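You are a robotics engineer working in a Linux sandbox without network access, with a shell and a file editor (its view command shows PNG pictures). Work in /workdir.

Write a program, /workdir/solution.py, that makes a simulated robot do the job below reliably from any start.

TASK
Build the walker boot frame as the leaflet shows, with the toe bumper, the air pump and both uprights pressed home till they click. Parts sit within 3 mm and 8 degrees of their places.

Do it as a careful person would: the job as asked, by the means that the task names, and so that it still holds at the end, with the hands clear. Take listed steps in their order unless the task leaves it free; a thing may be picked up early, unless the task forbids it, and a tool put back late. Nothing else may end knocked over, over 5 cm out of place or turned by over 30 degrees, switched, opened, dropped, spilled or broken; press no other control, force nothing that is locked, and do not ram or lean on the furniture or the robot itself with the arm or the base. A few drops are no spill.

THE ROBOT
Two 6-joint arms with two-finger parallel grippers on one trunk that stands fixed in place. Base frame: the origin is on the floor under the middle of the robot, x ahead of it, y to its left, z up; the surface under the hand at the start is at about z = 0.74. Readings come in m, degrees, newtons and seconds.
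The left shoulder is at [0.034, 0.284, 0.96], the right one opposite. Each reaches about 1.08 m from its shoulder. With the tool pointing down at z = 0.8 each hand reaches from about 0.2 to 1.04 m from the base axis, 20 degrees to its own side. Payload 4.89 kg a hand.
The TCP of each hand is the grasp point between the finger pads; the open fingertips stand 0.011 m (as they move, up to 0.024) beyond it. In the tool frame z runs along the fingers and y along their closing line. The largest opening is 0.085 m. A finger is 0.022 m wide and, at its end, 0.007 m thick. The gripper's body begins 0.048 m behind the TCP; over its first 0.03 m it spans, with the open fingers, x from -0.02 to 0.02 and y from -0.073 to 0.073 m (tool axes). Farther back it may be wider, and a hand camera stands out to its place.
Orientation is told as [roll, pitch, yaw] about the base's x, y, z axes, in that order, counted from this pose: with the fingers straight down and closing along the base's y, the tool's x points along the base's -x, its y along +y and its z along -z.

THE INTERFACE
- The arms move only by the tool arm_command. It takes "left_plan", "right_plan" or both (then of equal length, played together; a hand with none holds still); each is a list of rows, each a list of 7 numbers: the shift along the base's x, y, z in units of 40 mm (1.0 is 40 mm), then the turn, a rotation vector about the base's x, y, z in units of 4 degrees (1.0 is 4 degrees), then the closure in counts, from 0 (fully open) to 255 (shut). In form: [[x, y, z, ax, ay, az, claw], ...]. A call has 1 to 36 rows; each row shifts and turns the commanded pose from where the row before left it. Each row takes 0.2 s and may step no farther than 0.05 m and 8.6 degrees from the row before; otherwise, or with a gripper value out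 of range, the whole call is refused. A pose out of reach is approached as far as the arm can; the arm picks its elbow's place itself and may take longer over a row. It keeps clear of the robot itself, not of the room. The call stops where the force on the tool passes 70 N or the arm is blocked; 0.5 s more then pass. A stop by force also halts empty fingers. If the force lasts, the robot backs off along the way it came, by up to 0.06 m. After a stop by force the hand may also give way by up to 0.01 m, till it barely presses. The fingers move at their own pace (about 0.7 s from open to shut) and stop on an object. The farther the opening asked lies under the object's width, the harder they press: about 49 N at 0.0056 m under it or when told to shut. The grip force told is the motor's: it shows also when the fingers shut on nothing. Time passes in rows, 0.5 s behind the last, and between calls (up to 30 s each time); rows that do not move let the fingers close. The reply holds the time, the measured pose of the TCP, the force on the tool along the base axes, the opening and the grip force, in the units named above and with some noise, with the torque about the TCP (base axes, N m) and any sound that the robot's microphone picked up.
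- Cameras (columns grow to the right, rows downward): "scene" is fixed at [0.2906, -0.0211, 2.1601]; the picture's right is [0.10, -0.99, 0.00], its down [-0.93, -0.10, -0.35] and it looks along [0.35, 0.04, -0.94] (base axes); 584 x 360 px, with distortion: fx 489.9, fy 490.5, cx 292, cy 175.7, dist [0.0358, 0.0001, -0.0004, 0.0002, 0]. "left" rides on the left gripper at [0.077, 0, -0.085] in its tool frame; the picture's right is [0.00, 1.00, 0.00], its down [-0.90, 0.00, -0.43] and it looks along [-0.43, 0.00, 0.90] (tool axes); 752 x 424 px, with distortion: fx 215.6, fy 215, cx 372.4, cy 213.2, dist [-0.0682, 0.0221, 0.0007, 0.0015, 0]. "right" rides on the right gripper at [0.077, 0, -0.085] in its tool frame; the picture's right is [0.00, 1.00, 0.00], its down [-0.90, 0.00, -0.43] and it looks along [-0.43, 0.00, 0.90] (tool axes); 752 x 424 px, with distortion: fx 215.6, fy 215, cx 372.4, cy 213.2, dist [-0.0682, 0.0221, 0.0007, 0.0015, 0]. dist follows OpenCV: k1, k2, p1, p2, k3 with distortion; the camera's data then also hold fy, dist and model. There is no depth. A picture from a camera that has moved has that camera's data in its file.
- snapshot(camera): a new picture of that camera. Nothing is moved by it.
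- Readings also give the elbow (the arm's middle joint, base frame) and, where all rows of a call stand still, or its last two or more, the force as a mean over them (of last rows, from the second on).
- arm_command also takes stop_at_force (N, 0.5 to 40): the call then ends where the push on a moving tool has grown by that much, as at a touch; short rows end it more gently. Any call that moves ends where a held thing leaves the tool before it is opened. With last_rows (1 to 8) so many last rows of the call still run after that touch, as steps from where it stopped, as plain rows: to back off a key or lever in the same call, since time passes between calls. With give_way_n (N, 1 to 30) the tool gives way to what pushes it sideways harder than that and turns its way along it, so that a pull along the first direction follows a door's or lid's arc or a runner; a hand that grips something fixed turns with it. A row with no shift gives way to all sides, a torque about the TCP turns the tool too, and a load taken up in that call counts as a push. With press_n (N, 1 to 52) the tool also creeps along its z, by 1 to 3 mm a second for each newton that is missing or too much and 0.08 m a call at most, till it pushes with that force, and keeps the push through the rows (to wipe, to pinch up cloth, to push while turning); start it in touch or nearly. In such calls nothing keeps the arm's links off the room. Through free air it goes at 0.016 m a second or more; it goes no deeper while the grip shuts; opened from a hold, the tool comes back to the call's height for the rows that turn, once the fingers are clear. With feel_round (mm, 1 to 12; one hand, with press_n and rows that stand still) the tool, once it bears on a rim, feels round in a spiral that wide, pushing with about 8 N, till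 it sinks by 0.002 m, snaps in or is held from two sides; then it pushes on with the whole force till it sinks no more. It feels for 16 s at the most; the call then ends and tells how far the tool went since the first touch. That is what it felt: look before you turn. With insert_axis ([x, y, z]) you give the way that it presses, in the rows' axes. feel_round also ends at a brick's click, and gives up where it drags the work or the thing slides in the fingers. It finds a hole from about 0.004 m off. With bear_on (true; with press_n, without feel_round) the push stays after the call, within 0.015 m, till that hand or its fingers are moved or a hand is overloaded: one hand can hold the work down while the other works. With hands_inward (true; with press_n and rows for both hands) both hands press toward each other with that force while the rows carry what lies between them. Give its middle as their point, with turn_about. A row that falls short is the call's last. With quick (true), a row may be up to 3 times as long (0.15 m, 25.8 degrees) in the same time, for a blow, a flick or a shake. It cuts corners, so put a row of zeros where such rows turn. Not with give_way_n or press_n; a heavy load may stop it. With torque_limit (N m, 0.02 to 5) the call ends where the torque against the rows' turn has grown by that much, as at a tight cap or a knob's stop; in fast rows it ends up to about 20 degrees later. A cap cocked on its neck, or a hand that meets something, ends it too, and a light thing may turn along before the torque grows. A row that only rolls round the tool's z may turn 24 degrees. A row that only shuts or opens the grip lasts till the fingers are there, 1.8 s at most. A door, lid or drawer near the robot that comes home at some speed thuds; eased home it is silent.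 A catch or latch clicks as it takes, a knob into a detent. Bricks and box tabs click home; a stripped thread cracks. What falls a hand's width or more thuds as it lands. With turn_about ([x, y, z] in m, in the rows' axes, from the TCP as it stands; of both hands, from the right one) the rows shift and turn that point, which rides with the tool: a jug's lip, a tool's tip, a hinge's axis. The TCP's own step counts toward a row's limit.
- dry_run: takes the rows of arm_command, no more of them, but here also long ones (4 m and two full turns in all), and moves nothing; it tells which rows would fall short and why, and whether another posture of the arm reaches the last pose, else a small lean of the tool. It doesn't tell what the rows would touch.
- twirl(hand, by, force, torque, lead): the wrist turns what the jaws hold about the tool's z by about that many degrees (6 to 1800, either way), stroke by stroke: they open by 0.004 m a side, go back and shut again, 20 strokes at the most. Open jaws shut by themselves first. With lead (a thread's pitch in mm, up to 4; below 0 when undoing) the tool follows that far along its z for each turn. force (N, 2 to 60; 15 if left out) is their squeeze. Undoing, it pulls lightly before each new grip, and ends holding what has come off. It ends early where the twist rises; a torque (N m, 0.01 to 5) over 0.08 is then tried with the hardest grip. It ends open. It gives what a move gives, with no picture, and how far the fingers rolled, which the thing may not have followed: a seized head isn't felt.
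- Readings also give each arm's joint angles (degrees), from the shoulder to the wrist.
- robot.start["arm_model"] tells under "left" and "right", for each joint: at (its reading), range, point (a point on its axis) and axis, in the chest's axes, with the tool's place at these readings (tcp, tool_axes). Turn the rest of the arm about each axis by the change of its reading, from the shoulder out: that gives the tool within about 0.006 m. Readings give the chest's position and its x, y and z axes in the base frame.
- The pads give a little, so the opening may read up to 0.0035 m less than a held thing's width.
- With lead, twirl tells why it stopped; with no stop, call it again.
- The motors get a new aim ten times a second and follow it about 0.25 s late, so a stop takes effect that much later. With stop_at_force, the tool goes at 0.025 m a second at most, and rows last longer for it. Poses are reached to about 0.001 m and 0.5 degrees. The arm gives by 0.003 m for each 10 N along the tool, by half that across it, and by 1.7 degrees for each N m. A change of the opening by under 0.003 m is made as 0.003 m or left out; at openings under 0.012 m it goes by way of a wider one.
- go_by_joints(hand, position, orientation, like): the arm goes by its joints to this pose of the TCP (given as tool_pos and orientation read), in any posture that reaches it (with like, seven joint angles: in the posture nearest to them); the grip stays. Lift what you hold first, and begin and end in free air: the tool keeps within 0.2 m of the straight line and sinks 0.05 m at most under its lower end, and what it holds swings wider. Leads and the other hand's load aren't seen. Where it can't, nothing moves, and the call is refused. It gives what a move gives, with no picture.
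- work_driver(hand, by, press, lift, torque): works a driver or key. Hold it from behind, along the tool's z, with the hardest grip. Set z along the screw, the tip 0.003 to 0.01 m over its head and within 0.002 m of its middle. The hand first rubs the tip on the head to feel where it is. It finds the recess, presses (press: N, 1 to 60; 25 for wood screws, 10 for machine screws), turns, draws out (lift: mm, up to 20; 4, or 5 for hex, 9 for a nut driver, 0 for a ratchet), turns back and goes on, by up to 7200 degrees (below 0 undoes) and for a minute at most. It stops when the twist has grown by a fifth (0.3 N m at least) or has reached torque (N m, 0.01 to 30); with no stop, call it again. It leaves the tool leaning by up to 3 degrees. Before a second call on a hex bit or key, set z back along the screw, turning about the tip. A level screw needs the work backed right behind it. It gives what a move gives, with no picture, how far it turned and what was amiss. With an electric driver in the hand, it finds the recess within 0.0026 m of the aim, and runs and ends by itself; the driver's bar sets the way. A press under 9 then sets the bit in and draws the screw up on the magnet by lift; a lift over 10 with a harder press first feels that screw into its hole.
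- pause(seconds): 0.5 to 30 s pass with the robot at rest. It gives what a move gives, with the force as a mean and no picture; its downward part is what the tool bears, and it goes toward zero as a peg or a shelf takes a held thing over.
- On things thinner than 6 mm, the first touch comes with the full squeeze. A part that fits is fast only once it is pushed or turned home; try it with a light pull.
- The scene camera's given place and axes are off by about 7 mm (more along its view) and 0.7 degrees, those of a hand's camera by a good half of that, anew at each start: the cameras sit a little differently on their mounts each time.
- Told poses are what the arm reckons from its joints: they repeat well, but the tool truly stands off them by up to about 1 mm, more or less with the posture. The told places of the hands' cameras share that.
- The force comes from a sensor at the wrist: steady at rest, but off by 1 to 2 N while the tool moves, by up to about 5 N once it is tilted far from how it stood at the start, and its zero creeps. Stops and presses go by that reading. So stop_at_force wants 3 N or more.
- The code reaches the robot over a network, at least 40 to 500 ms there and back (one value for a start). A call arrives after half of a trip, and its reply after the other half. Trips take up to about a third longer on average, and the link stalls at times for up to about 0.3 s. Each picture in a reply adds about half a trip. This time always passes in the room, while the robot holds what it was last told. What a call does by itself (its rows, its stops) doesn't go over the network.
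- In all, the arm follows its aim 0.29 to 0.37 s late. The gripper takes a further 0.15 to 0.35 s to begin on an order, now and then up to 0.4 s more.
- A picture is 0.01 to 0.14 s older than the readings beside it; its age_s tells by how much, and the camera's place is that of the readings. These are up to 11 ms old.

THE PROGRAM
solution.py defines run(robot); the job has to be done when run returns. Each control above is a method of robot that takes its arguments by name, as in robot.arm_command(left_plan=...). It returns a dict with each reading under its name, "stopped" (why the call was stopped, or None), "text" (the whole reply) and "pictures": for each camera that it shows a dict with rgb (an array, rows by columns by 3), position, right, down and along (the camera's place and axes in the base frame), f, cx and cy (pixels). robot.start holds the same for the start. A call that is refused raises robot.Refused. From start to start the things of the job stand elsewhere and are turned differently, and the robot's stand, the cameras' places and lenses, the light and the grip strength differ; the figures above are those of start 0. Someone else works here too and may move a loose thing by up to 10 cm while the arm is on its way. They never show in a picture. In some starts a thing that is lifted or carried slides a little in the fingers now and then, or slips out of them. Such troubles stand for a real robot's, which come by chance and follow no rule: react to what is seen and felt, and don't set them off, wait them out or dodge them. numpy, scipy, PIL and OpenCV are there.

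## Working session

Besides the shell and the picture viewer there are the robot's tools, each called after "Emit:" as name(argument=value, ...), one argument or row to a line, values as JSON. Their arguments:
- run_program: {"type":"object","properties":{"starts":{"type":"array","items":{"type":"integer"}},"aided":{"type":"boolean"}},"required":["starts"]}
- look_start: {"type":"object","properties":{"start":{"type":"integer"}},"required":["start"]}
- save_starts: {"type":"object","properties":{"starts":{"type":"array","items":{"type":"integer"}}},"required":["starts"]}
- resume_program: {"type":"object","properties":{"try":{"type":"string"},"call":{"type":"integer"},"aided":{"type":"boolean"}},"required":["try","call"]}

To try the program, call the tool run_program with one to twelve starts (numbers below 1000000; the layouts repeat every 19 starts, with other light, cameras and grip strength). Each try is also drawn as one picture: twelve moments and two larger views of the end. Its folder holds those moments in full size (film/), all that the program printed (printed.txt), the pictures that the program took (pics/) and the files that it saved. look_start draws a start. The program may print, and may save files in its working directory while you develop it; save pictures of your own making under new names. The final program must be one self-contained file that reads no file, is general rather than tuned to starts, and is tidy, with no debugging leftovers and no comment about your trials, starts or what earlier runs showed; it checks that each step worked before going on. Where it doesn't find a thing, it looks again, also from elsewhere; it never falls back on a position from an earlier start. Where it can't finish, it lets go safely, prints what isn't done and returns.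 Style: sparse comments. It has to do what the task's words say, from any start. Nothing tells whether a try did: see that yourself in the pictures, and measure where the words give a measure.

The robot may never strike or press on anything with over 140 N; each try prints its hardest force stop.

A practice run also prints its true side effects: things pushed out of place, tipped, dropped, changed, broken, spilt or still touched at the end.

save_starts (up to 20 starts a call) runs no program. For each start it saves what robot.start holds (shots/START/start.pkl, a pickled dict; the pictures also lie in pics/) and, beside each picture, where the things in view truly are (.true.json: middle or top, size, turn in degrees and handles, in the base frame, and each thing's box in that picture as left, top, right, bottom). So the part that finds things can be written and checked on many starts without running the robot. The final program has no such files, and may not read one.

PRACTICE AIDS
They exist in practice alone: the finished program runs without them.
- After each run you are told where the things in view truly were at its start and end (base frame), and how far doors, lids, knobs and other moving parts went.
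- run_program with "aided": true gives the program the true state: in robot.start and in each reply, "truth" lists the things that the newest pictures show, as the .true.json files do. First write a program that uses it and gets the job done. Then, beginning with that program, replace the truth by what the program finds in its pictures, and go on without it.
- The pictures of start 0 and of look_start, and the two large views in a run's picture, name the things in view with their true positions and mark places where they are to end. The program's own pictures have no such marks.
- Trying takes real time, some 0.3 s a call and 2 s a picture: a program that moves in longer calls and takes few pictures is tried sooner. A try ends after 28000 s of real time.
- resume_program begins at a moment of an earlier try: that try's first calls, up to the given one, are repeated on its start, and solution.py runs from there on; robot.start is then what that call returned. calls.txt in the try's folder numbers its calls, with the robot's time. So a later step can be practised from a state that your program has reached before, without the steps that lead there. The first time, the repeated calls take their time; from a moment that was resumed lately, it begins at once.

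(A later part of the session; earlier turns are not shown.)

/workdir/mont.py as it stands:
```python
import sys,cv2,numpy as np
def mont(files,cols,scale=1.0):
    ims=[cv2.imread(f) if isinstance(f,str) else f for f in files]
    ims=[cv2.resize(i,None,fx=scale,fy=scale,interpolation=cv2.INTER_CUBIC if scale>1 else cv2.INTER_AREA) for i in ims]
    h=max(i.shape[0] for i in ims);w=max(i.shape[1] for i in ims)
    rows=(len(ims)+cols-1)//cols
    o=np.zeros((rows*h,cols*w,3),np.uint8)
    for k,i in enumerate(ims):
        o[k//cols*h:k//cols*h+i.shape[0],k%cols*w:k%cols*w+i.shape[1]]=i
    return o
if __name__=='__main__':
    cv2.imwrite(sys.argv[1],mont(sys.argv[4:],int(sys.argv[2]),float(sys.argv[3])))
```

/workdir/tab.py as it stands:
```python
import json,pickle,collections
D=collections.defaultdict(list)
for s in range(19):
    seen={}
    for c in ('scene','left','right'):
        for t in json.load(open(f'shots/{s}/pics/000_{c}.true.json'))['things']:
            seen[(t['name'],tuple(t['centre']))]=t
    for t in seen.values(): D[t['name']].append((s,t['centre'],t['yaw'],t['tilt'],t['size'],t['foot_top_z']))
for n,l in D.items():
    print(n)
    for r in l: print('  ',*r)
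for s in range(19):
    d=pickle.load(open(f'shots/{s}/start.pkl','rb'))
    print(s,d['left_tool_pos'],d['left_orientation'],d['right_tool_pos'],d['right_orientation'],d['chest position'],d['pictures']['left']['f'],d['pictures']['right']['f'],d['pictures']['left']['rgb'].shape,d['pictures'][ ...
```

```bash
cd /workdir
cat > xlib.py <<'E'
import numpy as np, pickle, time
from scipy.spatial.transform import Rotation as Rot
R0=np.diag([-1.,1.,-1.])
def ori2R(o): return Rot.from_euler('xyz',o,degrees=True).as_matrix()@R0
def R2ori(R): return Rot.from_matrix(R@R0).as_euler('xyz',degrees=True)
class X:
    def __init__(s,robot):
        s.r=robot; s.last=robot.start; s.claw={'left':0,'right':0}; s.n=0
    def pose(s,h): return np.array(s.last[h+'_tool_pos']),ori2R(s.last[h+'_orientation'])
    def rows(s,h,p,R,claw=None,step=0.045,ang=8.):
        p0,Rr=s.pose(h); d=np.array(p)-p0; rv=Rot.from_matrix(R@Rr.T).as_rotvec(degrees=True)
        n=max(1,int(np.ceil(max(np.linalg.norm(d)/step,np.linalg.norm(rv)/ang))))
        if claw is not None: s.claw[h]=claw
        return [[*map(float,d/n/.04),*map(float,rv/n/4),s.claw[h]]]*n
    def go(s,h,p,o,claw=None,step=0.045,**kw):
        R=ori2R(o) if np.ndim(o)==1 else o
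        rows=s.rows(h,p,R,claw,step)
        while rows:
            t=time.time()
            s.last=s.r.arm_command(**{h+'_plan':rows[:36]},**kw); rows=rows[36:]
            if s.last['stopped']: print('STOP',s.last['stopped']); break
        q,Q=s.pose(h)
        if np.linalg.norm(q-p)>0.002: print('short',h,p,q)
        return s.last
    def snap(s,c,name):
        r=s.r.snapshot(camera=c)
        pickle.dump(r,open(f'{name}.pkl','wb'))
        return r
E
cat > body.py <<'E'
def run(robot):
    x=X(robot)
    print([a for a in dir(robot) if not a.startswith('__')])
    t=time.time()
    r=x.go('right',[0.85,-0.28,1.0],[0,-20,0]); print(time.time()-t, r['text'], list(r.keys()), list(r['pictures'].keys()))
    t=time.time();r=x.snap('right','a0');print(time.time()-t,r['text'],list(r.keys()))
    print(robot.start.get('truth'))
    for i,(y,z) in enumerate([(-0.18,0.98),(-0.28,0.98),(-0.38,0.98),(-0.18,0.9),(-0.28,0.9),(-0.38,0.9)]):
        x.go('right',[0.98 if z<0.95 else 1.02,y,z],[0,-25,0]); x.snap('right',f'b{i}')
E
cat xlib.py body.py > solution.py
```

```text
(no output)
```

```bash
cd /workdir; python3 - <<'E'
import pickle,numpy as np,cv2
# leaflet corners by triangulation is rough; intersect bottom corners with table
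d=pickle.load(open('shots/0/start.pkl','rb'));p=d['pictures']['scene']
def ray(u,v):
    return p['along']+p['right']*(u-p['cx'])/p['f']+p['down']*(v-p['cy'])/p['fy']
for u,v,z in [(328,120,.745),(461,127,.745),(336,32,.95),(486,38,.95),(336,32,1.0),(486,38,1.0)]:
    r=ray(u,v);print(p['position']+r*(z-p['position'][2])/r[2])
E
```

```text
[ 1.0223951  -0.06230939  0.745     ]
[ 1.04114913 -0.48833686  0.745     ]
[ 1.20897026 -0.05758779  0.95      ]
[ 1.23314762 -0.49932536  0.95      ]
[ 1.17102421 -0.05608016  1.        ]
[ 1.19420259 -0.47956562  1.        ]
```

Emit:
run_program(
  starts=[0],
  aided=true,
)

```text
start 0: the program ran to its end; ended at 16 s after 14 calls; force stops 0; side effects: none; picture: runs/002_start0/film.png
truly, at the start (base frame, m): boot shell middle [0.902, 0.089, 0.787], turned -94.0 degrees; foam insole middle [0.726, -0.091, 0.762], turned -91.0 degrees; green heel wedge middle [0.802, 0.469, 0.744], turned -98.0 degrees; yellow heel wedge middle [0.906, 0.406, 0.744], turned -115.0 degrees; red heel wedge middle [0.688, 0.439, 0.744], turned -67.0 degrees; wide strap guide middle [0.683, -0.346, 0.754], turned -108.0 degrees; narrow strap guide middle [0.793, -0.314, 0.754], turned -74.0 degrees; upright tip middle [0.961, -0.21, 0.752], turned -101.0 degrees; wide strap guide middle [0.74, -0.333, 0.754], turned -92.0 degrees; narrow strap guide middle [0.852, -0.345, 0.754], turned -102.0 degrees; upright tip middle [0.932, -0.364, 0.752], turned -125.0 degrees; toe bumper middle [0.884, -0.169, 0.758], turned -96.0 degrees; air pump middle [1.047, 0.268, 0.757], turned -98.0 degrees; boot upright middle [0.695, 0.19, 0.761], turned -1.0 degrees; boot upright middle [0.771, 0.188, 0.761], turned -1.0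 degrees; boot parts board middle [0.73, 0.042, 0.749], turned -91.0 degrees
truly, at the end (base frame, m): boot shell middle [0.902, 0.089, 0.787], turned -94.0 degrees; foam insole middle [0.726, -0.091, 0.762], turned -91.0 degrees; green heel wedge middle [0.802, 0.469, 0.744], turned -98.0 degrees; yellow heel wedge middle [0.906, 0.406, 0.744], turned -115.0 degrees; red heel wedge middle [0.688, 0.439, 0.744], turned -67.0 degrees; wide strap guide middle [0.683, -0.346, 0.754], turned -108.0 degrees; narrow strap guide middle [0.793, -0.314, 0.754], turned -74.0 degrees; upright tip middle [0.961, -0.21, 0.752], turned -101.0 degrees; wide strap guide middle [0.74, -0.333, 0.754], turned -92.0 degrees; narrow strap guide middle [0.852, -0.345, 0.754], turned -102.0 degrees; upright tip middle [0.932, -0.364, 0.752], turned -125.0 degrees; toe bumper middle [0.884, -0.169, 0.758], turned -96.0 degrees; air pump middle [1.047, 0.268, 0.757], turned -98.0 degrees; boot upright middle [0.695, 0.19, 0.761], turned -1.0 degrees; boot upright middle [0.771, 0.188, 0.761], turned -1.0 degrees; walker boot leaflet middle [1.108, -0.256, 0.873], turned -88.0 degrees
 turn about the tool's z of", 'chest position', 'chest axes', 'truth', 'pictures'] []
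0.8547060489654541 taken ['stopped', 'text', 'taken', 'truth', 'pictures']
[{'name': 'boot shell', 'centre': [0.902, 0.089, 0.787], 'size': [0.327, 0.141, 0.095], 'yaw': -94.0, 'tilt': 0, 'foot_top_z': [0.74, 0.835]}, {'name': 'foam insole', 'centre': [0.726, -0.091, 0.762], 'size': [0.242, 0.092, 0.008], 'yaw': -91.0, 'tilt': 0, 'foot_top_z': [0.758, 0.766]}, {'name': 'green heel wedge', 'centre': [0.802, 0.469, 0.744], 'size': [0.137, 0.058, 0.009], 'yaw': -98.0, 'tilt': 0, 'foot_top_z': [0.74, 0.749]}, {'name': 'yellow heel wedge', 'centre': [0.906, 0.406, 0.744], 'size': [0.11, 0.058, 0.009], 'yaw': -115.0, 'tilt': 0, 'foot_top_z': [0.74, 0.749]}, {'name': 'red heel wedge', 'centre': [0.688, 0.439, 0.744], 'size': [0.084, 0.058, 0.009], 'yaw': -67.0, 'tilt': 0, 'foot_top_z': [0.74, 0.749]}, {'name': 'wide strap guide', 'centre': [0.683, -0.346, 0.754], 'size': [0.075, 0.016, 0.028], 'yaw': -108.0, 'tilt': 0, 'foot_top_z': [0.74, 0.768]}, {'name': 'narrow strap guide', 'centre': [0.793, -0.314, 0.754], 'size': [0.069, 0.016, 0.028], 'yaw': -74.0, 'tilt': 0, 'foot_top_z': [0.74, 0.768]}, {'name': 'upright tip', 'centre': [0.961, -0.21, 0.752], 'size': [0.044, 0.016, 0.024], 'yaw': -101.0, 'tilt': 0, 'foot_top_z': [0.74, 0.764]}, {'name': 'wide strap guide', 'centre': [0.74, -0.333, 0.754], 'size': [0.075, 0.016, 0.028], 'yaw': -92.0, 'tilt': 0, 'foot_top_z': [0.74, 0.768]}, {'name': 'narrow strap guide', 'centre': [0.852, -0.345, 0.754], 'size': [0.069, 0.016, 0.028], 'yaw': -102.0, 'tilt': 0, 'foot_top_z': [0.74, 0.768]}, {'name': 'upright tip', 'centre': [0.932, -0.364, 0.752], 'size': [0.044, 0.016, 0.024], 'yaw': -125.0, 'tilt': 0, 'foot_top_z': [0.74, 0.764]}, {'name': 'toe bumper', 'centre': [0.884, -0.169, 0.758], 'size': [0.032, 0.094, 0.036], 'yaw': -96.0, 'tilt':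 0, 'foot_top_z': [0.74, 0.776]}, {'name': 'air pump', 'centre': [1.047, 0.268, 0.757], 'size': [0.038, 0.038, 0.034], 'yaw': -98.0, 'tilt': 0, 'foot_top_z': [0.74, 0.773]}, {'name': 'boot upright', 'centre': [0.695, 0.19, 0.761], 'size': [0.044, 0.006, 0.215], 'yaw': -1.0, 'tilt': 90, 'foot_top_z': [0.758, 0.764]}, {'name': 'boot upright', 'centre': [0.771, 0.188, 0.761], 'size': [0.044, 0.006, 0.215], 'yaw': -1.0, 'tilt': 90, 'foot_top_z': [0.758, 0.764]}, {'name': 'boot parts board', 'centre': [0.73, 0.042, 0.749], 'size': [0.53, 0.112, 0.018], 'yaw': -91.0, 'tilt': 0, 'foot_top_z': [0.74, 0.758]}]
```

```bash
cd /workdir; ls -R runs/002_start0; cut -c1-900 runs/002_start0/printed.txt | head -40; cat runs/002_start0/calls.txt | cut -c1-200
```

```text
runs/002_start0:
a0.pkl
b0.pkl
b1.pkl
b2.pkl
b3.pkl
b4.pkl
b5.pkl
calls.txt
film
film.png
pics
printed.txt
solution.py

runs/002_start0/film:
00_0s.png
01_0s.png
02_6s.png
03_6s.png
04_6s.png
05_6s.png
06_12s.png
07_12s.png
08_12s.png
09_12s.png
10_16s.png
11_16s.png

runs/002_start0/pics:
000_left.json
000_left.png
000_right.json
000_right.png
000_scene.json
000_scene.png
002_right.json
002_right.png
004_right.json
004_right.png
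007_right.json
007_right.png
009_right.json
009_right.png
011_right.json
011_right.png
014_right.json
014_right.png
016_right.json
016_right.png
['Refused', '_answer', '_n', 'start']
1.0549170970916748 t: 1.8
left_tool_pos: [0.526, 0.1947, 1.087]
left_orientation: [0.0, 0.0, 0.0]
left_force: [-0.3, -0.4, -0.2]
left_torque: [0.07, -0.05, 0.0]
left_grip_width: 0.0851
left_grasp_force: 0.1
left_joint angles: [10.8, 1.6, 0.0, 96.6, 98.2, 90.0, 10.8]
left_elbow: [0.0701, 0.4108, 1.3851]
right_tool_pos: [0.8504, -0.2796, 1.0004]
right_orientation: [0.0, -19.8, -0.1]
right_force: [-1.5, -1.6, -2.3]
right_torque: [0.24, -0.38, 0.06]
right_grip_width: 0.0851
right_grasp_force: 0.1
right_joint angles: [0.5, 34.5, 0.0, 72.7, 127.1, 90.2, 0.6]
right_elbow: [0.3009, -0.4111, 1.3101]
right joints allow a turn about the tool's z of: [170.0, -170.0]
chest position: [0.0, 0.0, 0.96]
chest axes: [[1.0, 0.0001, 0.0], [-0.0001, 1.0, -0.0001], [0.0, 0.0001, 1.0]] ['stopped', 'text', 't', 'left_tool_pos', 'left_orientation', 'left_force', 'left_torque', 'left_grip_width', 'left_grasp_force', 'left_joint angles', 'left_elbow', 'right_tool_pos', 'right_orientation', 'right_force', 'right_torque', 'right_grip_width', 'right_grasp_force', 'right_joint angles', 'right_elbow', "right joints allow a turn about the tool's z of", 'chest position', 'chest axes', 'truth', 'pictures'] []
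0.8547060489654541 taken ['stopped', 'text', 'taken', 'truth', 'pictures']
[{'name': 'boot shell', 'centre': [0.902, 0.089, 0.787], 'size': [0.327, 0.141, 0.095], 'yaw': -94.0, 'tilt': 0, 'foot_top_z': [0.74, 0.835]}, {'name': 'foam insole', 'centre': [0.726, -0.091, 0.762], 'size': [0.242, 0.092, 0.008], 'yaw': -91.0, 'tilt': 0, 'foot_top_z': [0.758, 0.766]}, {'name': 'green heel wedge', 'centre': [0.802, 0.469, 0.744], 'size': [0.137, 0.058, 0.009], 'yaw': -98.0, 'tilt': 0, 'foot_top_z': [0.74, 0.749]}, {'name': 'yellow heel wedge', 'centre': [0.906, 0.406, 0.744], 'size': [0.11, 0.058, 0.009], 'yaw': -115.0, 'tilt': 0, 'foot_top_z': [0.74, 0.749]}, {'name': 'red heel wedge', 'centre': [0.688, 0.439, 0.744], 'size': [0.084, 0.058, 0.009], 'yaw': -67.0, 'tilt': 0, 'foot_top_z': [0.74, 0.749]}, {'name': 'wide strap guide', 'centre': [0.683, -0.346, 0.754], 'size': [0.075, 0.016, 0.028], 'yaw': -108.0, 'tilt': 0, 'foot_top_z': [0.74, 0.768]}, {'name': 'narrow st
1 1.8 s arm_command
2 2.1 s snapshot
3 4.4 s arm_command
4 4.7 s snapshot
5 6.5 s arm_command
6 6.8 s snapshot
7 8.6 s arm_command
8 8.9 s snapshot
9 11.3 s arm_command
10 11.8 s snapshot
11 13.5 s arm_command
12 13.8 s snapshot
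13 15.6 s arm_command
14 15.9 s snapshot
```

View /workdir/runs/002_start0/film.png

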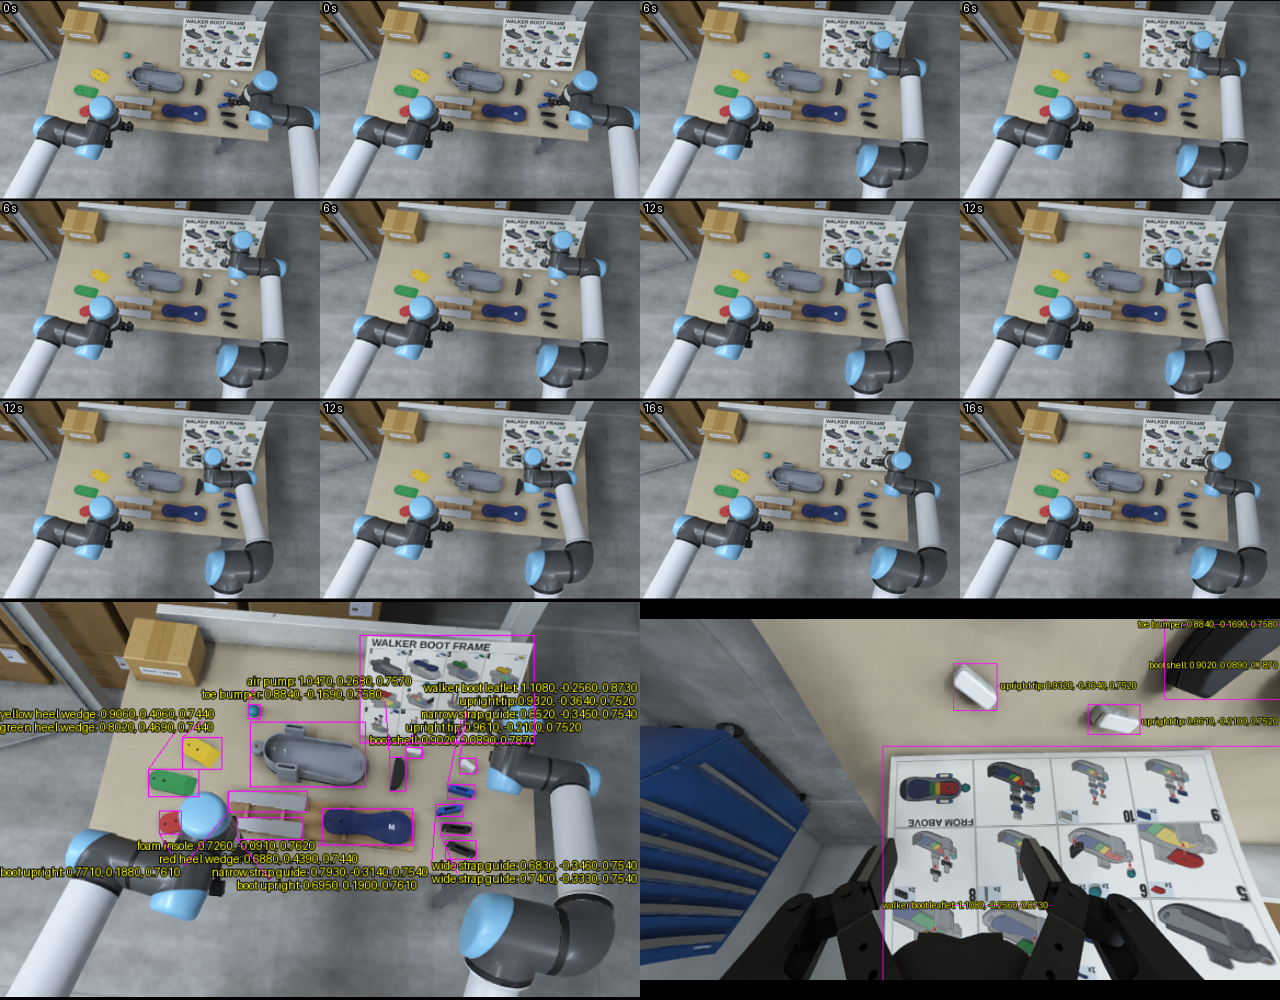

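```bash
cd /workdir; python3 - <<'E'
import cv2,glob
from mont import mont
fs=sorted(glob.glob('runs/002_start0/pics/0*_right.png'))[2:]
cv2.imwrite('v/a.png',mont([cv2.imread(f)[::-1,::-1] for f in fs],2,1.2))
E
```

```text
(no output)
```

View /workdir/v/a.png

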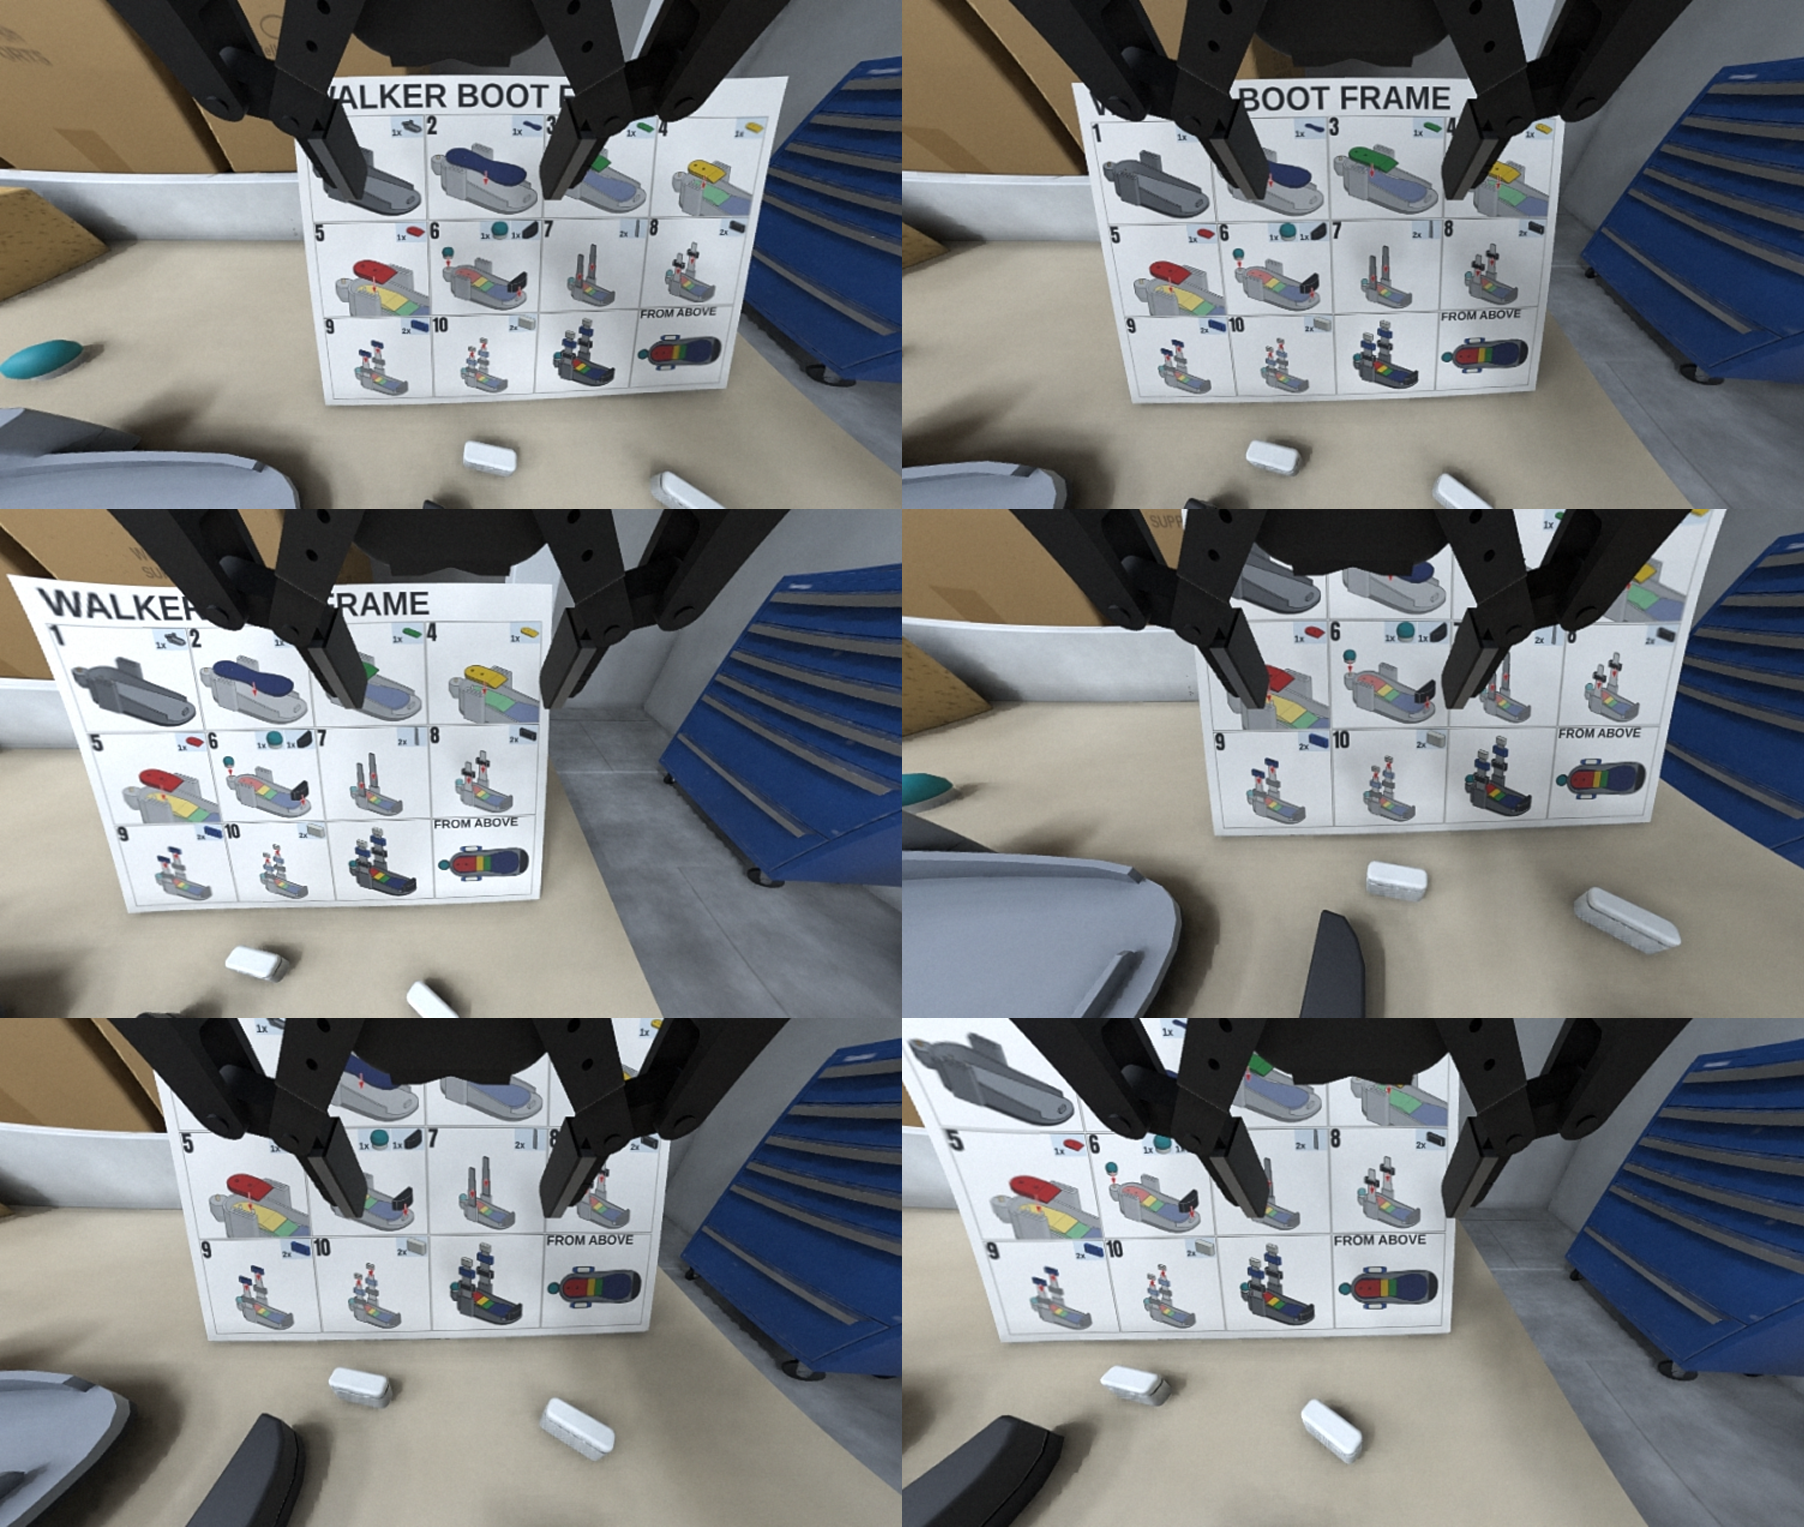

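```bash
cd /workdir; cat > kin.py <<'E'
import numpy as np
from scipy.spatial.transform import Rotation as Rot
class Arm:
    def __init__(s,start,h):
        m=start['arm_model'][h]; k=[0,1,3,4,5,6]
        s.at=np.radians(np.array(m['at'])[k]); s.rng=np.radians(np.array(m['range'])[k])
        s.pt=np.array(m['point'])[k]+np.array(start['chest position']); a=np.array(m['axis'])[k]; s.ax=a/np.linalg.norm(a,axis=1)[:,None]
        s.tcp=np.array(m['tcp'])+np.array(start['chest position']); s.R=Rot.from_matrix(np.array(m['tool_axes']).T).as_matrix()
    def fk(s,q):
        R=np.eye(3);t=np.zeros(3);P=[];A=[]
        for i in range(6):
            P.append(R@s.pt[i]+t);a=s.ax[i];A.append(R@a)
            d=q[i]-s.at[i];K=np.array([[0,-a[2],a[1]],[a[2],0,-a[0]],[-a[1],a[0],0]])
            Q=np.eye(3)+np.sin(d)*K+(1-np.cos(d))*K@K
            t=t+R@(s.pt[i]-Q@s.pt[i]);R=R@Q
        return R@s.tcp+t,R@s.R,np.array(P),np.array(A)
    def ik(s,p,R,q=None,it=60):
        q=s.at.copy() if q is None else q.copy()
        for _ in range(it):
            x,Q,P,A=s.fk(q)
            e=np.r_[p-x,Rot.from_matrix(R@Q.T).as_rotvec()*.3]
            if np.linalg.norm(e)<1e-4: break
            J=np.r_[np.cross(A,x-P).T,A.T*.3]
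            d=np.linalg.solve(J.T@J+1e-4*np.eye(6),J.T@e); d*=min(1,.3/np.abs(d).max())
            q=np.clip(q+d,s.rng[:,0],s.rng[:,1])
        return q,np.linalg.norm(e)
E
cat >> xlib.py <<'E'
CAM=np.array([0.077,0,-0.085]); ALONG=np.array([-0.43,0,0.903])
def view(target,dist,o,up=0):
    R=ori2R(o); a=Rot.from_rotvec([0,np.radians(up),0]).apply(ALONG)
    return np.array(target)-R@a*dist-R@CAM,R
E
cat > plan1.py <<'E'
import pickle
from xlib import *; from kin import *
st=pickle.load(open('shots/0/start.pkl','rb')); A={h:Arm(st,h) for h in ('left','right')}
V=[]
def add(h,name,t,d,o,up=0):
    p,R=view(t,d,o,up); q,e=A[h].ik(p,R); print(name,h,p.round(3),o,np.degrees(q).round(),'OK' if e<1e-3 else 'FAIL %.3f'%e)
    if e<1e-3: V.append((h,name,p.round(4).tolist(),o))
heel=[0.908,0.175,0.80]
for k,o in enumerate([[0,0,0],[0,10,0],[0,-20,0],[0,-35,0],[-25,0,0],[25,-10,0],[0,0,-60],[0,0,-90],[0,-15,-90],[0,0,60],[0,0,90],[0,0,160],[0,-40,-45]]):
    add('left',f'heel{k}',heel,0.17,o,5)
for k,o in enumerate([[0,0,0],[0,25,0],[0,-25,0],[0,0,-90],[0,0,90],[0,0,160]]):
    add('left',f'shell{k}',[0.9,0.09,0.78],0.28,o,5)
for k,(t,o) in enumerate([([0.8,0.44,0.745],[0,0,0]),([0.8,0.44,0.745],[0,20,0]),([0.8,0.44,0.745],[0,0,90]),([0.8,0.44,0.745],[0,0,-90]),([0.8,0.44,0.745],[0,0,160])]):
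    add('left',f'wedge{k}',t,0.2,o,5)
for k,o in enumerate([[0,0,0],[0,25,0],[0,-25,0],[0,0,-90],[0,0,90],[0,0,160]]):
    add('left',f'upr{k}',[0.733,0.19,0.76],0.17,o,5)
for k,o in enumerate([[0,-20,0],[0,-35,0]]):
    add('left',f'pump{k}',[1.047,0.268,0.757],0.16,o,0)
for k,o in enumerate([[0,0,0],[0,-20,0],[0,-35,0],[0,0,90],[0,-20,45],[0,0,-60],[0,0,130]]):
    add('right',f'toe{k}',[0.89,-0.08,0.77],0.16,o,5)
for k,o in enumerate([[0,0,0],[0,20,0],[0,-25,0],[0,0,90],[0,0,-90],[0,0,160]]):
    add('right',f'guide{k}',[0.77,-0.325,0.76],0.15,o,5)
for k,o in enumerate([[0,0,0],[0,25,0],[0,-25,0],[0,0,90],[0,0,-90]]):
    add('right',f'ins{k}',[0.726,-0.09,0.76],0.17,o,5)
n=np.array([-.79,0,.61]);u=np.array([.61,0,.79]);c=np.array([1.108,-0.256,0.873])
for k,(a,b) in enumerate([(-.1,.1),(-.1,-.05),(-.1,-.13),(0,.1),(0,-.1),(.08,.1)]):
    add('right',f'leaf{k}',c+u*a+[0,b,0],0.14,[0,-35,0],5)
pickle.dump(V,open('V.pkl','wb'))
E
python3 plan1.py
```

```text
heel0 left [0.926 0.175 0.874] [0, 0, 0] [ 7. 69. 20. 89. 90.  7.] OK
heel1 left [0.938 0.175 0.87 ] [0, 10, 0] [  7. 100.   2.  26.  89.   7.] FAIL 0.504
heel2 left [0.899 0.175 0.876] [0, -20, 0] [  8.  51.  63. 134.  93.   8.] OK
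heel3 left [0.88  0.175 0.871] [0, -35, 0] [  9.  48.  79. 161.  95.   7.] OK
heel4 left [0.926 0.206 0.867] [-25, 0, 0] [-2. 62. 38. 99. 65. -2.] OK
heel5 left [0.914 0.144 0.869] [25, -10, 0] [ 16.  70.  24.  96. 117.  18.] OK
heel6 left [0.917 0.16  0.874] [0, 0, -60] [  8.  68.  23.  91.  90. -52.] OK
heel7 left [0.908 0.157 0.874] [0, 0, -90] [  9.  65.  28.  93.  90. -81.] OK
heel8 left [0.908 0.177 0.876] [0, -15, -90] [  3.  60.  39. 100.  75. -87.] OK
heel9 left [0.917 0.19  0.874] [0, 0, 60] [ 6. 65. 28. 93. 90. 66.] OK
heel10 left [0.908 0.193 0.874] [0, 0, 90] [ 6. 63. 33. 96. 90. 96.] OK
heel11 left [0.892 0.181 0.874] [0, 0, 160] [  7.  60.  39.  99.  90. 167.] OK
heel12 left [0.884 0.199 0.868] [0, -40, -45] [ -2.  48.  80. 158.  62. -39.] OK
shell0 left [0.879 0.09  0.957] [0, 0, 0] [13. 65. 16. 81. 90. 13.] OK
shell1 left [0.956 0.09  0.95 ] [0, 25, 0] [  6. 112.   2. -66.  80.  13.] FAIL 0.866
shell2 left [0.806 0.09  0.932] [0, -25, 0] [ 16.  39.  77. 141.  97.  15.] OK
shell3 left [0.9   0.111 0.957] [0, 0, -90] [ 12.  74.   2.  72.  90. -78.] FAIL 0.052
shell4 left [0.9   0.069 0.957] [0, 0, 90] [ 14.  81.   2.  64.  90. 104.] FAIL 0.159
shell5 left [0.92  0.083 0.957] [0, 0, 160] [ 13.  84.   2.  59.  90. 173.] FAIL 0.261
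wedge0 left [0.807 0.44  0.847] [0, 0, 0] [-12.  43.  75. 118.  90. -12.] OK
wedge1 left [0.842 0.44  0.839] [0, 20, 0] [-10.  61.  38.  80.  93. -10.] OK
wedge2 left [0.8   0.447 0.847] [0, 0, 90] [-13.  42.  77. 118.  90.  77.] OK
wedge3 left [0.8   0.433 0.847] [0, 0, -90] [ -11.   42.   77.  119.   90. -101.] OK
wedge4 left [0.793 0.442 0.847] [0, 0, 160] [-12.  41.  78. 119.  90. 148.] OK
upr0 left [0.751 0.19  0.834] [0, 0, 0] [  8.  41.  80. 121.  90.   8.] OK
upr1 left [0.78 0.19 0.82] [0, 25, 0] [ 7. 61. 42. 78. 87.  6.] OK
upr2 left [0.718 0.19  0.835] [0, -25, 0] [ 10.  34. 105. 164.  94.   9.] OK
upr3 left [0.733 0.172 0.834] [0, 0, -90] [  9.  40.  82. 122.  90. -81.] OK
upr4 left [0.733 0.208 0.834] [0, 0, 90] [  7.  39.  85. 123.  90.  97.] OK
upr5 left [0.717 0.196 0.834] [0, 0, 160] [  8.  37.  87. 124.  90. 168.] OK
pump0 left [1.034 0.268 0.816] [0, -20, 0] [  1.  76.  22. 118.  90.   1.] OK
pump1 left [1.02  0.268 0.81 ] [0, -35, 0] [  1.  67.  50. 151.  91.   1.] OK
toe0 right [ 0.911 -0.08   0.835] [0, 0, 0] [13. 78.  8. 86. 90. 13.] OK
toe1 right [ 0.888 -0.08   0.838] [0, -20, 0] [ 15.  57.  57. 134.  95.  14.] OK
toe2 right [ 0.87  -0.08   0.835] [0, -35, 0] [ 17.  54.  73. 160.  99.  14.] OK
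toe3 right [ 0.89  -0.059  0.835] [0, 0, 90] [ 15.  72.  21.  92.  90. -75.] OK
toe4 right [ 0.888 -0.082  0.838] [0, -20, 45] [ 11.  56.  58. 131.  79. -33.] OK
toe5 right [ 0.901 -0.098  0.835] [0, 0, -60] [12. 70. 24. 94. 90. 72.] OK
toe6 right [ 0.876 -0.064  0.835] [0, 0, 130] [  15.   67.   30.   97.   90. -115.] OK
guide0 right [ 0.795 -0.325  0.816] [0, 0, 0] [ -3.  44.  78. 122.  90.  -3.] OK
guide1 right [ 0.812 -0.325  0.804] [0, 20, 0] [-3. 58. 49. 88. 91. -3.] OK
guide2 right [ 0.769 -0.325  0.821] [0, -25, 0] [ -4.  37. 103. 165.  88.  -3.] OK
guide3 right [ 0.77  -0.3    0.816] [0, 0, 90] [ -1.  42.  82. 124.  90. -91.] OK
guide4 right [ 0.77  -0.35   0.816] [0, 0, -90] [ -5.  41.  84. 125.  90.  85.] OK
guide5 right [ 0.747 -0.317  0.816] [0, 0, 160] [  -3.   39.   88.  127.   90. -163.] OK
ins0 right [ 0.744 -0.09   0.834] [0, 0, 0] [ 16.  45.  73. 118.  90.  16.] OK
ins1 right [ 0.773 -0.09   0.82 ] [0, 25, 0] [13. 66. 31. 73. 84. 12.] OK
ins2 right [ 0.711 -0.09   0.835] [0, -25, 0] [ 19.  38.  98. 160.  98.  17.] OK
ins3 right [ 0.726 -0.072  0.834] [0, 0, 90] [ 17.  44.  75. 119.  90. -73.] OK
ins4 right [ 0.726 -0.108  0.834] [0, 0, -90] [ 15.  42.  78. 120.  90. 105.] OK
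leaf0 right [ 1.043 -0.156  0.848] [0, -35, 0] [  9.  75.  28. 137.  95.   7.] OK
leaf1 right [ 1.043 -0.306  0.848] [0, -35, 0] [ -1.  67.  43. 145.  89.  -1.] OK
leaf2 right [ 1.043 -0.386  0.848] [0, -35, 0] [ -7.  66.  46. 146.  86.  -6.] OK
leaf3 right [ 1.104 -0.156  0.927] [0, -35, 0] [  8.  87.   2. 110.  95.   7.] FAIL 0.314
leaf4 right [ 1.104 -0.356  0.927] [0, -35, 0] [ -4.  86.   2. 114.  87.  -4.] FAIL 0.045
leaf5 right [ 1.153 -0.156  0.99 ] [0, -35, 0] [ 8. 95.  2. 87. 94.  6.] FAIL 0.427
```

```bash
cd /workdir; python3 - <<'E'
import re
s=open('plan1.py').read()
s=s[:s.index('n=np.array([-.79')]+'''n=np.array([-.866,0,.5]);u=np.array([.5,0,.866]);c=np.array([1.108,-0.256,0.873])
for k,(a,b,pt) in enumerate([(-.1,.1,-35),(-.1,-.05,-35),(-.1,-.14,-35),(-.02,.1,-55),(-.02,-.1,-55),(.06,.1,-60),(.06,-.1,-60)]):
    add('right',f'leaf{k}',c+u*a+[0,b,0],0.15,[0,pt,0],5)
pickle.dump(V,open('V.pkl','wb'))
open('body.py','w').write('V='+repr(V)+"""
def run(robot):
    x=X(robot); prev=None
    for h,name,p,o in V:
        p=np.array(p)
        if h=='right' and prev=='left':
            q,R=x.pose('left'); x.go('left',q+[-.05,0,.1],R); x.go('left',[0.6,0.45,1.0],[0,0,0])
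        prev=h
        q,R=x.pose(h)
        def hi(a): return np.array([min(a[0],0.86 if a[0]<1.0 else a[0]-.1),a[1],max(a[2],0.92)])
        x.go(h,hi(q),R); x.go(h,hi(p),o); r=x.go(h,p,o)
        r=robot.pause(seconds=0.6); x.last=r
        s=robot.snapshot(camera=h)
        pickle.dump(dict(pic=s['pictures'][h],pos=r[h+'_tool_pos'],ori=r[h+'_orientation'],h=h),open(name+'.pkl','wb'))
    print(r['text'])
""")
'''
open('plan1.py','w').write(s)
E
python3 plan1.py | grep leaf; cat xlib.py body.py > solution.py
```

```text
leaf0 right [ 1.046 -0.156  0.846] [0, -35, 0] [  9.  75.  26. 136.  95.   7.] OK
leaf1 right [ 1.046 -0.306  0.846] [0, -35, 0] [ -1.  68.  42. 145.  89.  -1.] OK
leaf2 right [ 1.046 -0.396  0.846] [0, -35, 0] [ -7.  66.  45. 146.  86.  -6.] OK
leaf3 right [ 1.067 -0.156  0.908] [0, -55, 0] [  9.  73.  34. 162.  97.   5.] OK
leaf4 right [ 1.067 -0.356  0.908] [0, -55, 0] [ -5.  66.  49. 170.  86.  -3.] OK
leaf5 right [ 1.102 -0.156  0.974] [0, -60, 0] [  9.  82.  10. 151.  98.   4.] OK
leaf6 right [ 1.102 -0.356  0.974] [0, -60, 0] [ -5.  69.  37. 165.  86.  -2.] OK
```

Emit:
run_program(
  starts=[0],
)

```text
start 0: the program ran to its end; ended at 388 s after 262 calls; force stops 0; side effects: none; picture: runs/003_start0/film.png
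truly, at the start (base frame, m): boot shell middle [0.902, 0.089, 0.787], turned -94.0 degrees; foam insole middle [0.726, -0.091, 0.762], turned -91.0 degrees; green heel wedge middle [0.802, 0.469, 0.744], turned -98.0 degrees; yellow heel wedge middle [0.906, 0.406, 0.744], turned -115.0 degrees; red heel wedge middle [0.688, 0.439, 0.744], turned -67.0 degrees; wide strap guide middle [0.683, -0.346, 0.754], turned -108.0 degrees; narrow strap guide middle [0.793, -0.314, 0.754], turned -74.0 degrees; upright tip middle [0.961, -0.21, 0.752], turned -101.0 degrees; wide strap guide middle [0.74, -0.333, 0.754], turned -92.0 degrees; narrow strap guide middle [0.852, -0.345, 0.754], turned -102.0 degrees; upright tip middle [0.932, -0.364, 0.752], turned -125.0 degrees; toe bumper middle [0.884, -0.169, 0.758], turned -96.0 degrees; air pump middle [1.047, 0.268, 0.757], turned -98.0 degrees; boot upright middle [0.695, 0.19, 0.761], turned -1.0 degrees; boot upright middle [0.771, 0.188, 0.761], turned -1.0 degrees; boot parts board middle [0.73, 0.042, 0.749], turned -91.0 degrees
truly, at the end (base frame, m): boot shell middle [0.902, 0.089, 0.787], turned -94.0 degrees; foam insole middle [0.726, -0.091, 0.762], turned -91.0 degrees; green heel wedge middle [0.802, 0.469, 0.744], turned -98.0 degrees; yellow heel wedge middle [0.906, 0.406, 0.744], turned -115.0 degrees; red heel wedge middle [0.688, 0.439, 0.744], turned -67.0 degrees; wide strap guide middle [0.683, -0.346, 0.754], turned -108.0 degrees; narrow strap guide middle [0.793, -0.314, 0.754], turned -74.0 degrees; upright tip middle [0.961, -0.21, 0.752], turned -101.0 degrees; wide strap guide middle [0.74, -0.333, 0.754], turned -92.0 degrees; narrow strap guide middle [0.852, -0.345, 0.754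], turned -102.0 degrees; upright tip middle [0.932, -0.364, 0.752], turned -125.0 degrees; toe bumper middle [0.884, -0.169, 0.758], turned -96.0 degrees; air pump middle [1.047, 0.268, 0.757], turned -98.0 degrees; boot upright middle [0.695, 0.19, 0.761], turned -1.0 degrees; boot upright middle [0.771, 0.188, 0.761], turned -1.0 degrees; walker boot leaflet middle [1.108, -0.256, 0.873], turned -88.0 degrees
short left [0.86   0.1993 0.92  ] [0.8606 0.183  0.9201]
short left [0.8837 0.1993 0.8682] [0.8607 0.184  0.9197]
short left [0.8    0.4329 0.92  ] [0.8006 0.4405 0.9198]
short left [0.8    0.4329 0.8474] [0.8002 0.4413 0.9194]
short left [0.733  0.2076 0.92  ] [0.7333 0.1899 0.9197]
short left [0.733  0.2076 0.8343] [0.7336 0.1888 0.9188]
short left [0.7165 0.196  0.92  ] [0.7325 0.188  0.9205]
short left [0.7165 0.196  0.8343] [0.7318 0.1868 0.9166]
short left [0.9344 0.268  0.92  ] [0.7319 0.1863 0.9199]
short left [1.0344 0.268  0.8157] [0.7329 0.1856 0.9197]
short left [0.9196 0.268  0.92  ] [0.7329 0.1855 0.9198]
short left [1.0196 0.268  0.8104] [0.734  0.1845 0.9198]
short left [0.6, 0.45, 1.0] [0.683  0.1858 1.0195]
short right [ 0.86   -0.0639  0.92  ] [ 0.8598 -0.0777  0.9202]
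short right [ 0.8765 -0.0639  0.8349] [ 0.8608 -0.078   0.9203]
short right [ 0.7469 -0.3166  0.92  ] [ 0.752  -0.3238  0.9199]
short right [ 0.7469 -0.3166  0.8156] [ 0.7518 -0.3244  0.9168]
t: 387.8
left_tool_pos: [0.6827, 0.1855, 1.0193]
left_orientation: [-1.8, -0.1, 175.1]
left_force: [-0.9, -0.5, -0.8]
left_mean force: [-1.01, -0.42, -0.65]
left_torque: [0.1, -0.15, -0.01]
left_grip_width: 0.0851
left_grasp_force: 0.0
left_joint angles: [9.7, 23.9, 0.0, 78.9, 102.6, 91.8, -175.2]
left_elbow: [0.228, 0.3839, 1.3491]
right_tool_pos: [1.1018, -0.3563, 0.9731]
right_orientation: [-0.2, -60.0, 0.1]
right_force: [-3.9, -5.6, -4.2]
right_mean force: [-3.77, -5.57, -3.98]
right_torque: [0.53, -0.89, 0.63]
right_grip_width: 0.0851
right_grasp_force: 0.1
right_joint angles: [-4.8, 68.8, 0.0, 36.8, 165.6, 85.9, -2.5]
right_elbow: [0.4559, -0.4463, 1.113]
chest position: [0.0, -0.0001, 0.96]
chest axes: [[1.0, 0.0, 0.0], [0.0, 1.0, 0.0], [0.0, 0.0, 1.0]]
```

```bash
cd /workdir; cat > show.py <<'E'
import sys,pickle,cv2
from mont import mont
d=sys.argv[1];cols=int(sys.argv[2]);sc=float(sys.argv[3]);crop=eval(sys.argv[4])
o=[]
for n in sys.argv[5:]:
    im=pickle.load(open(f'{d}/{n}.pkl','rb'))['pic']['rgb'][:,:,::-1]
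    if crop: im=im[crop[1]:crop[3],crop[0]:crop[2]]
    im=im[::-1,::-1].copy();cv2.putText(im,n,(3,12),0,.4,(0,255,255));o.append(im)
cv2.imwrite('v/a.png',mont(o,cols,sc))
E
python3 show.py runs/003_start0 2 1.9 '(140,20,610,330)' leaf0 leaf1 leaf2 leaf3 leaf4 leaf6
```

```text
(no output)
```

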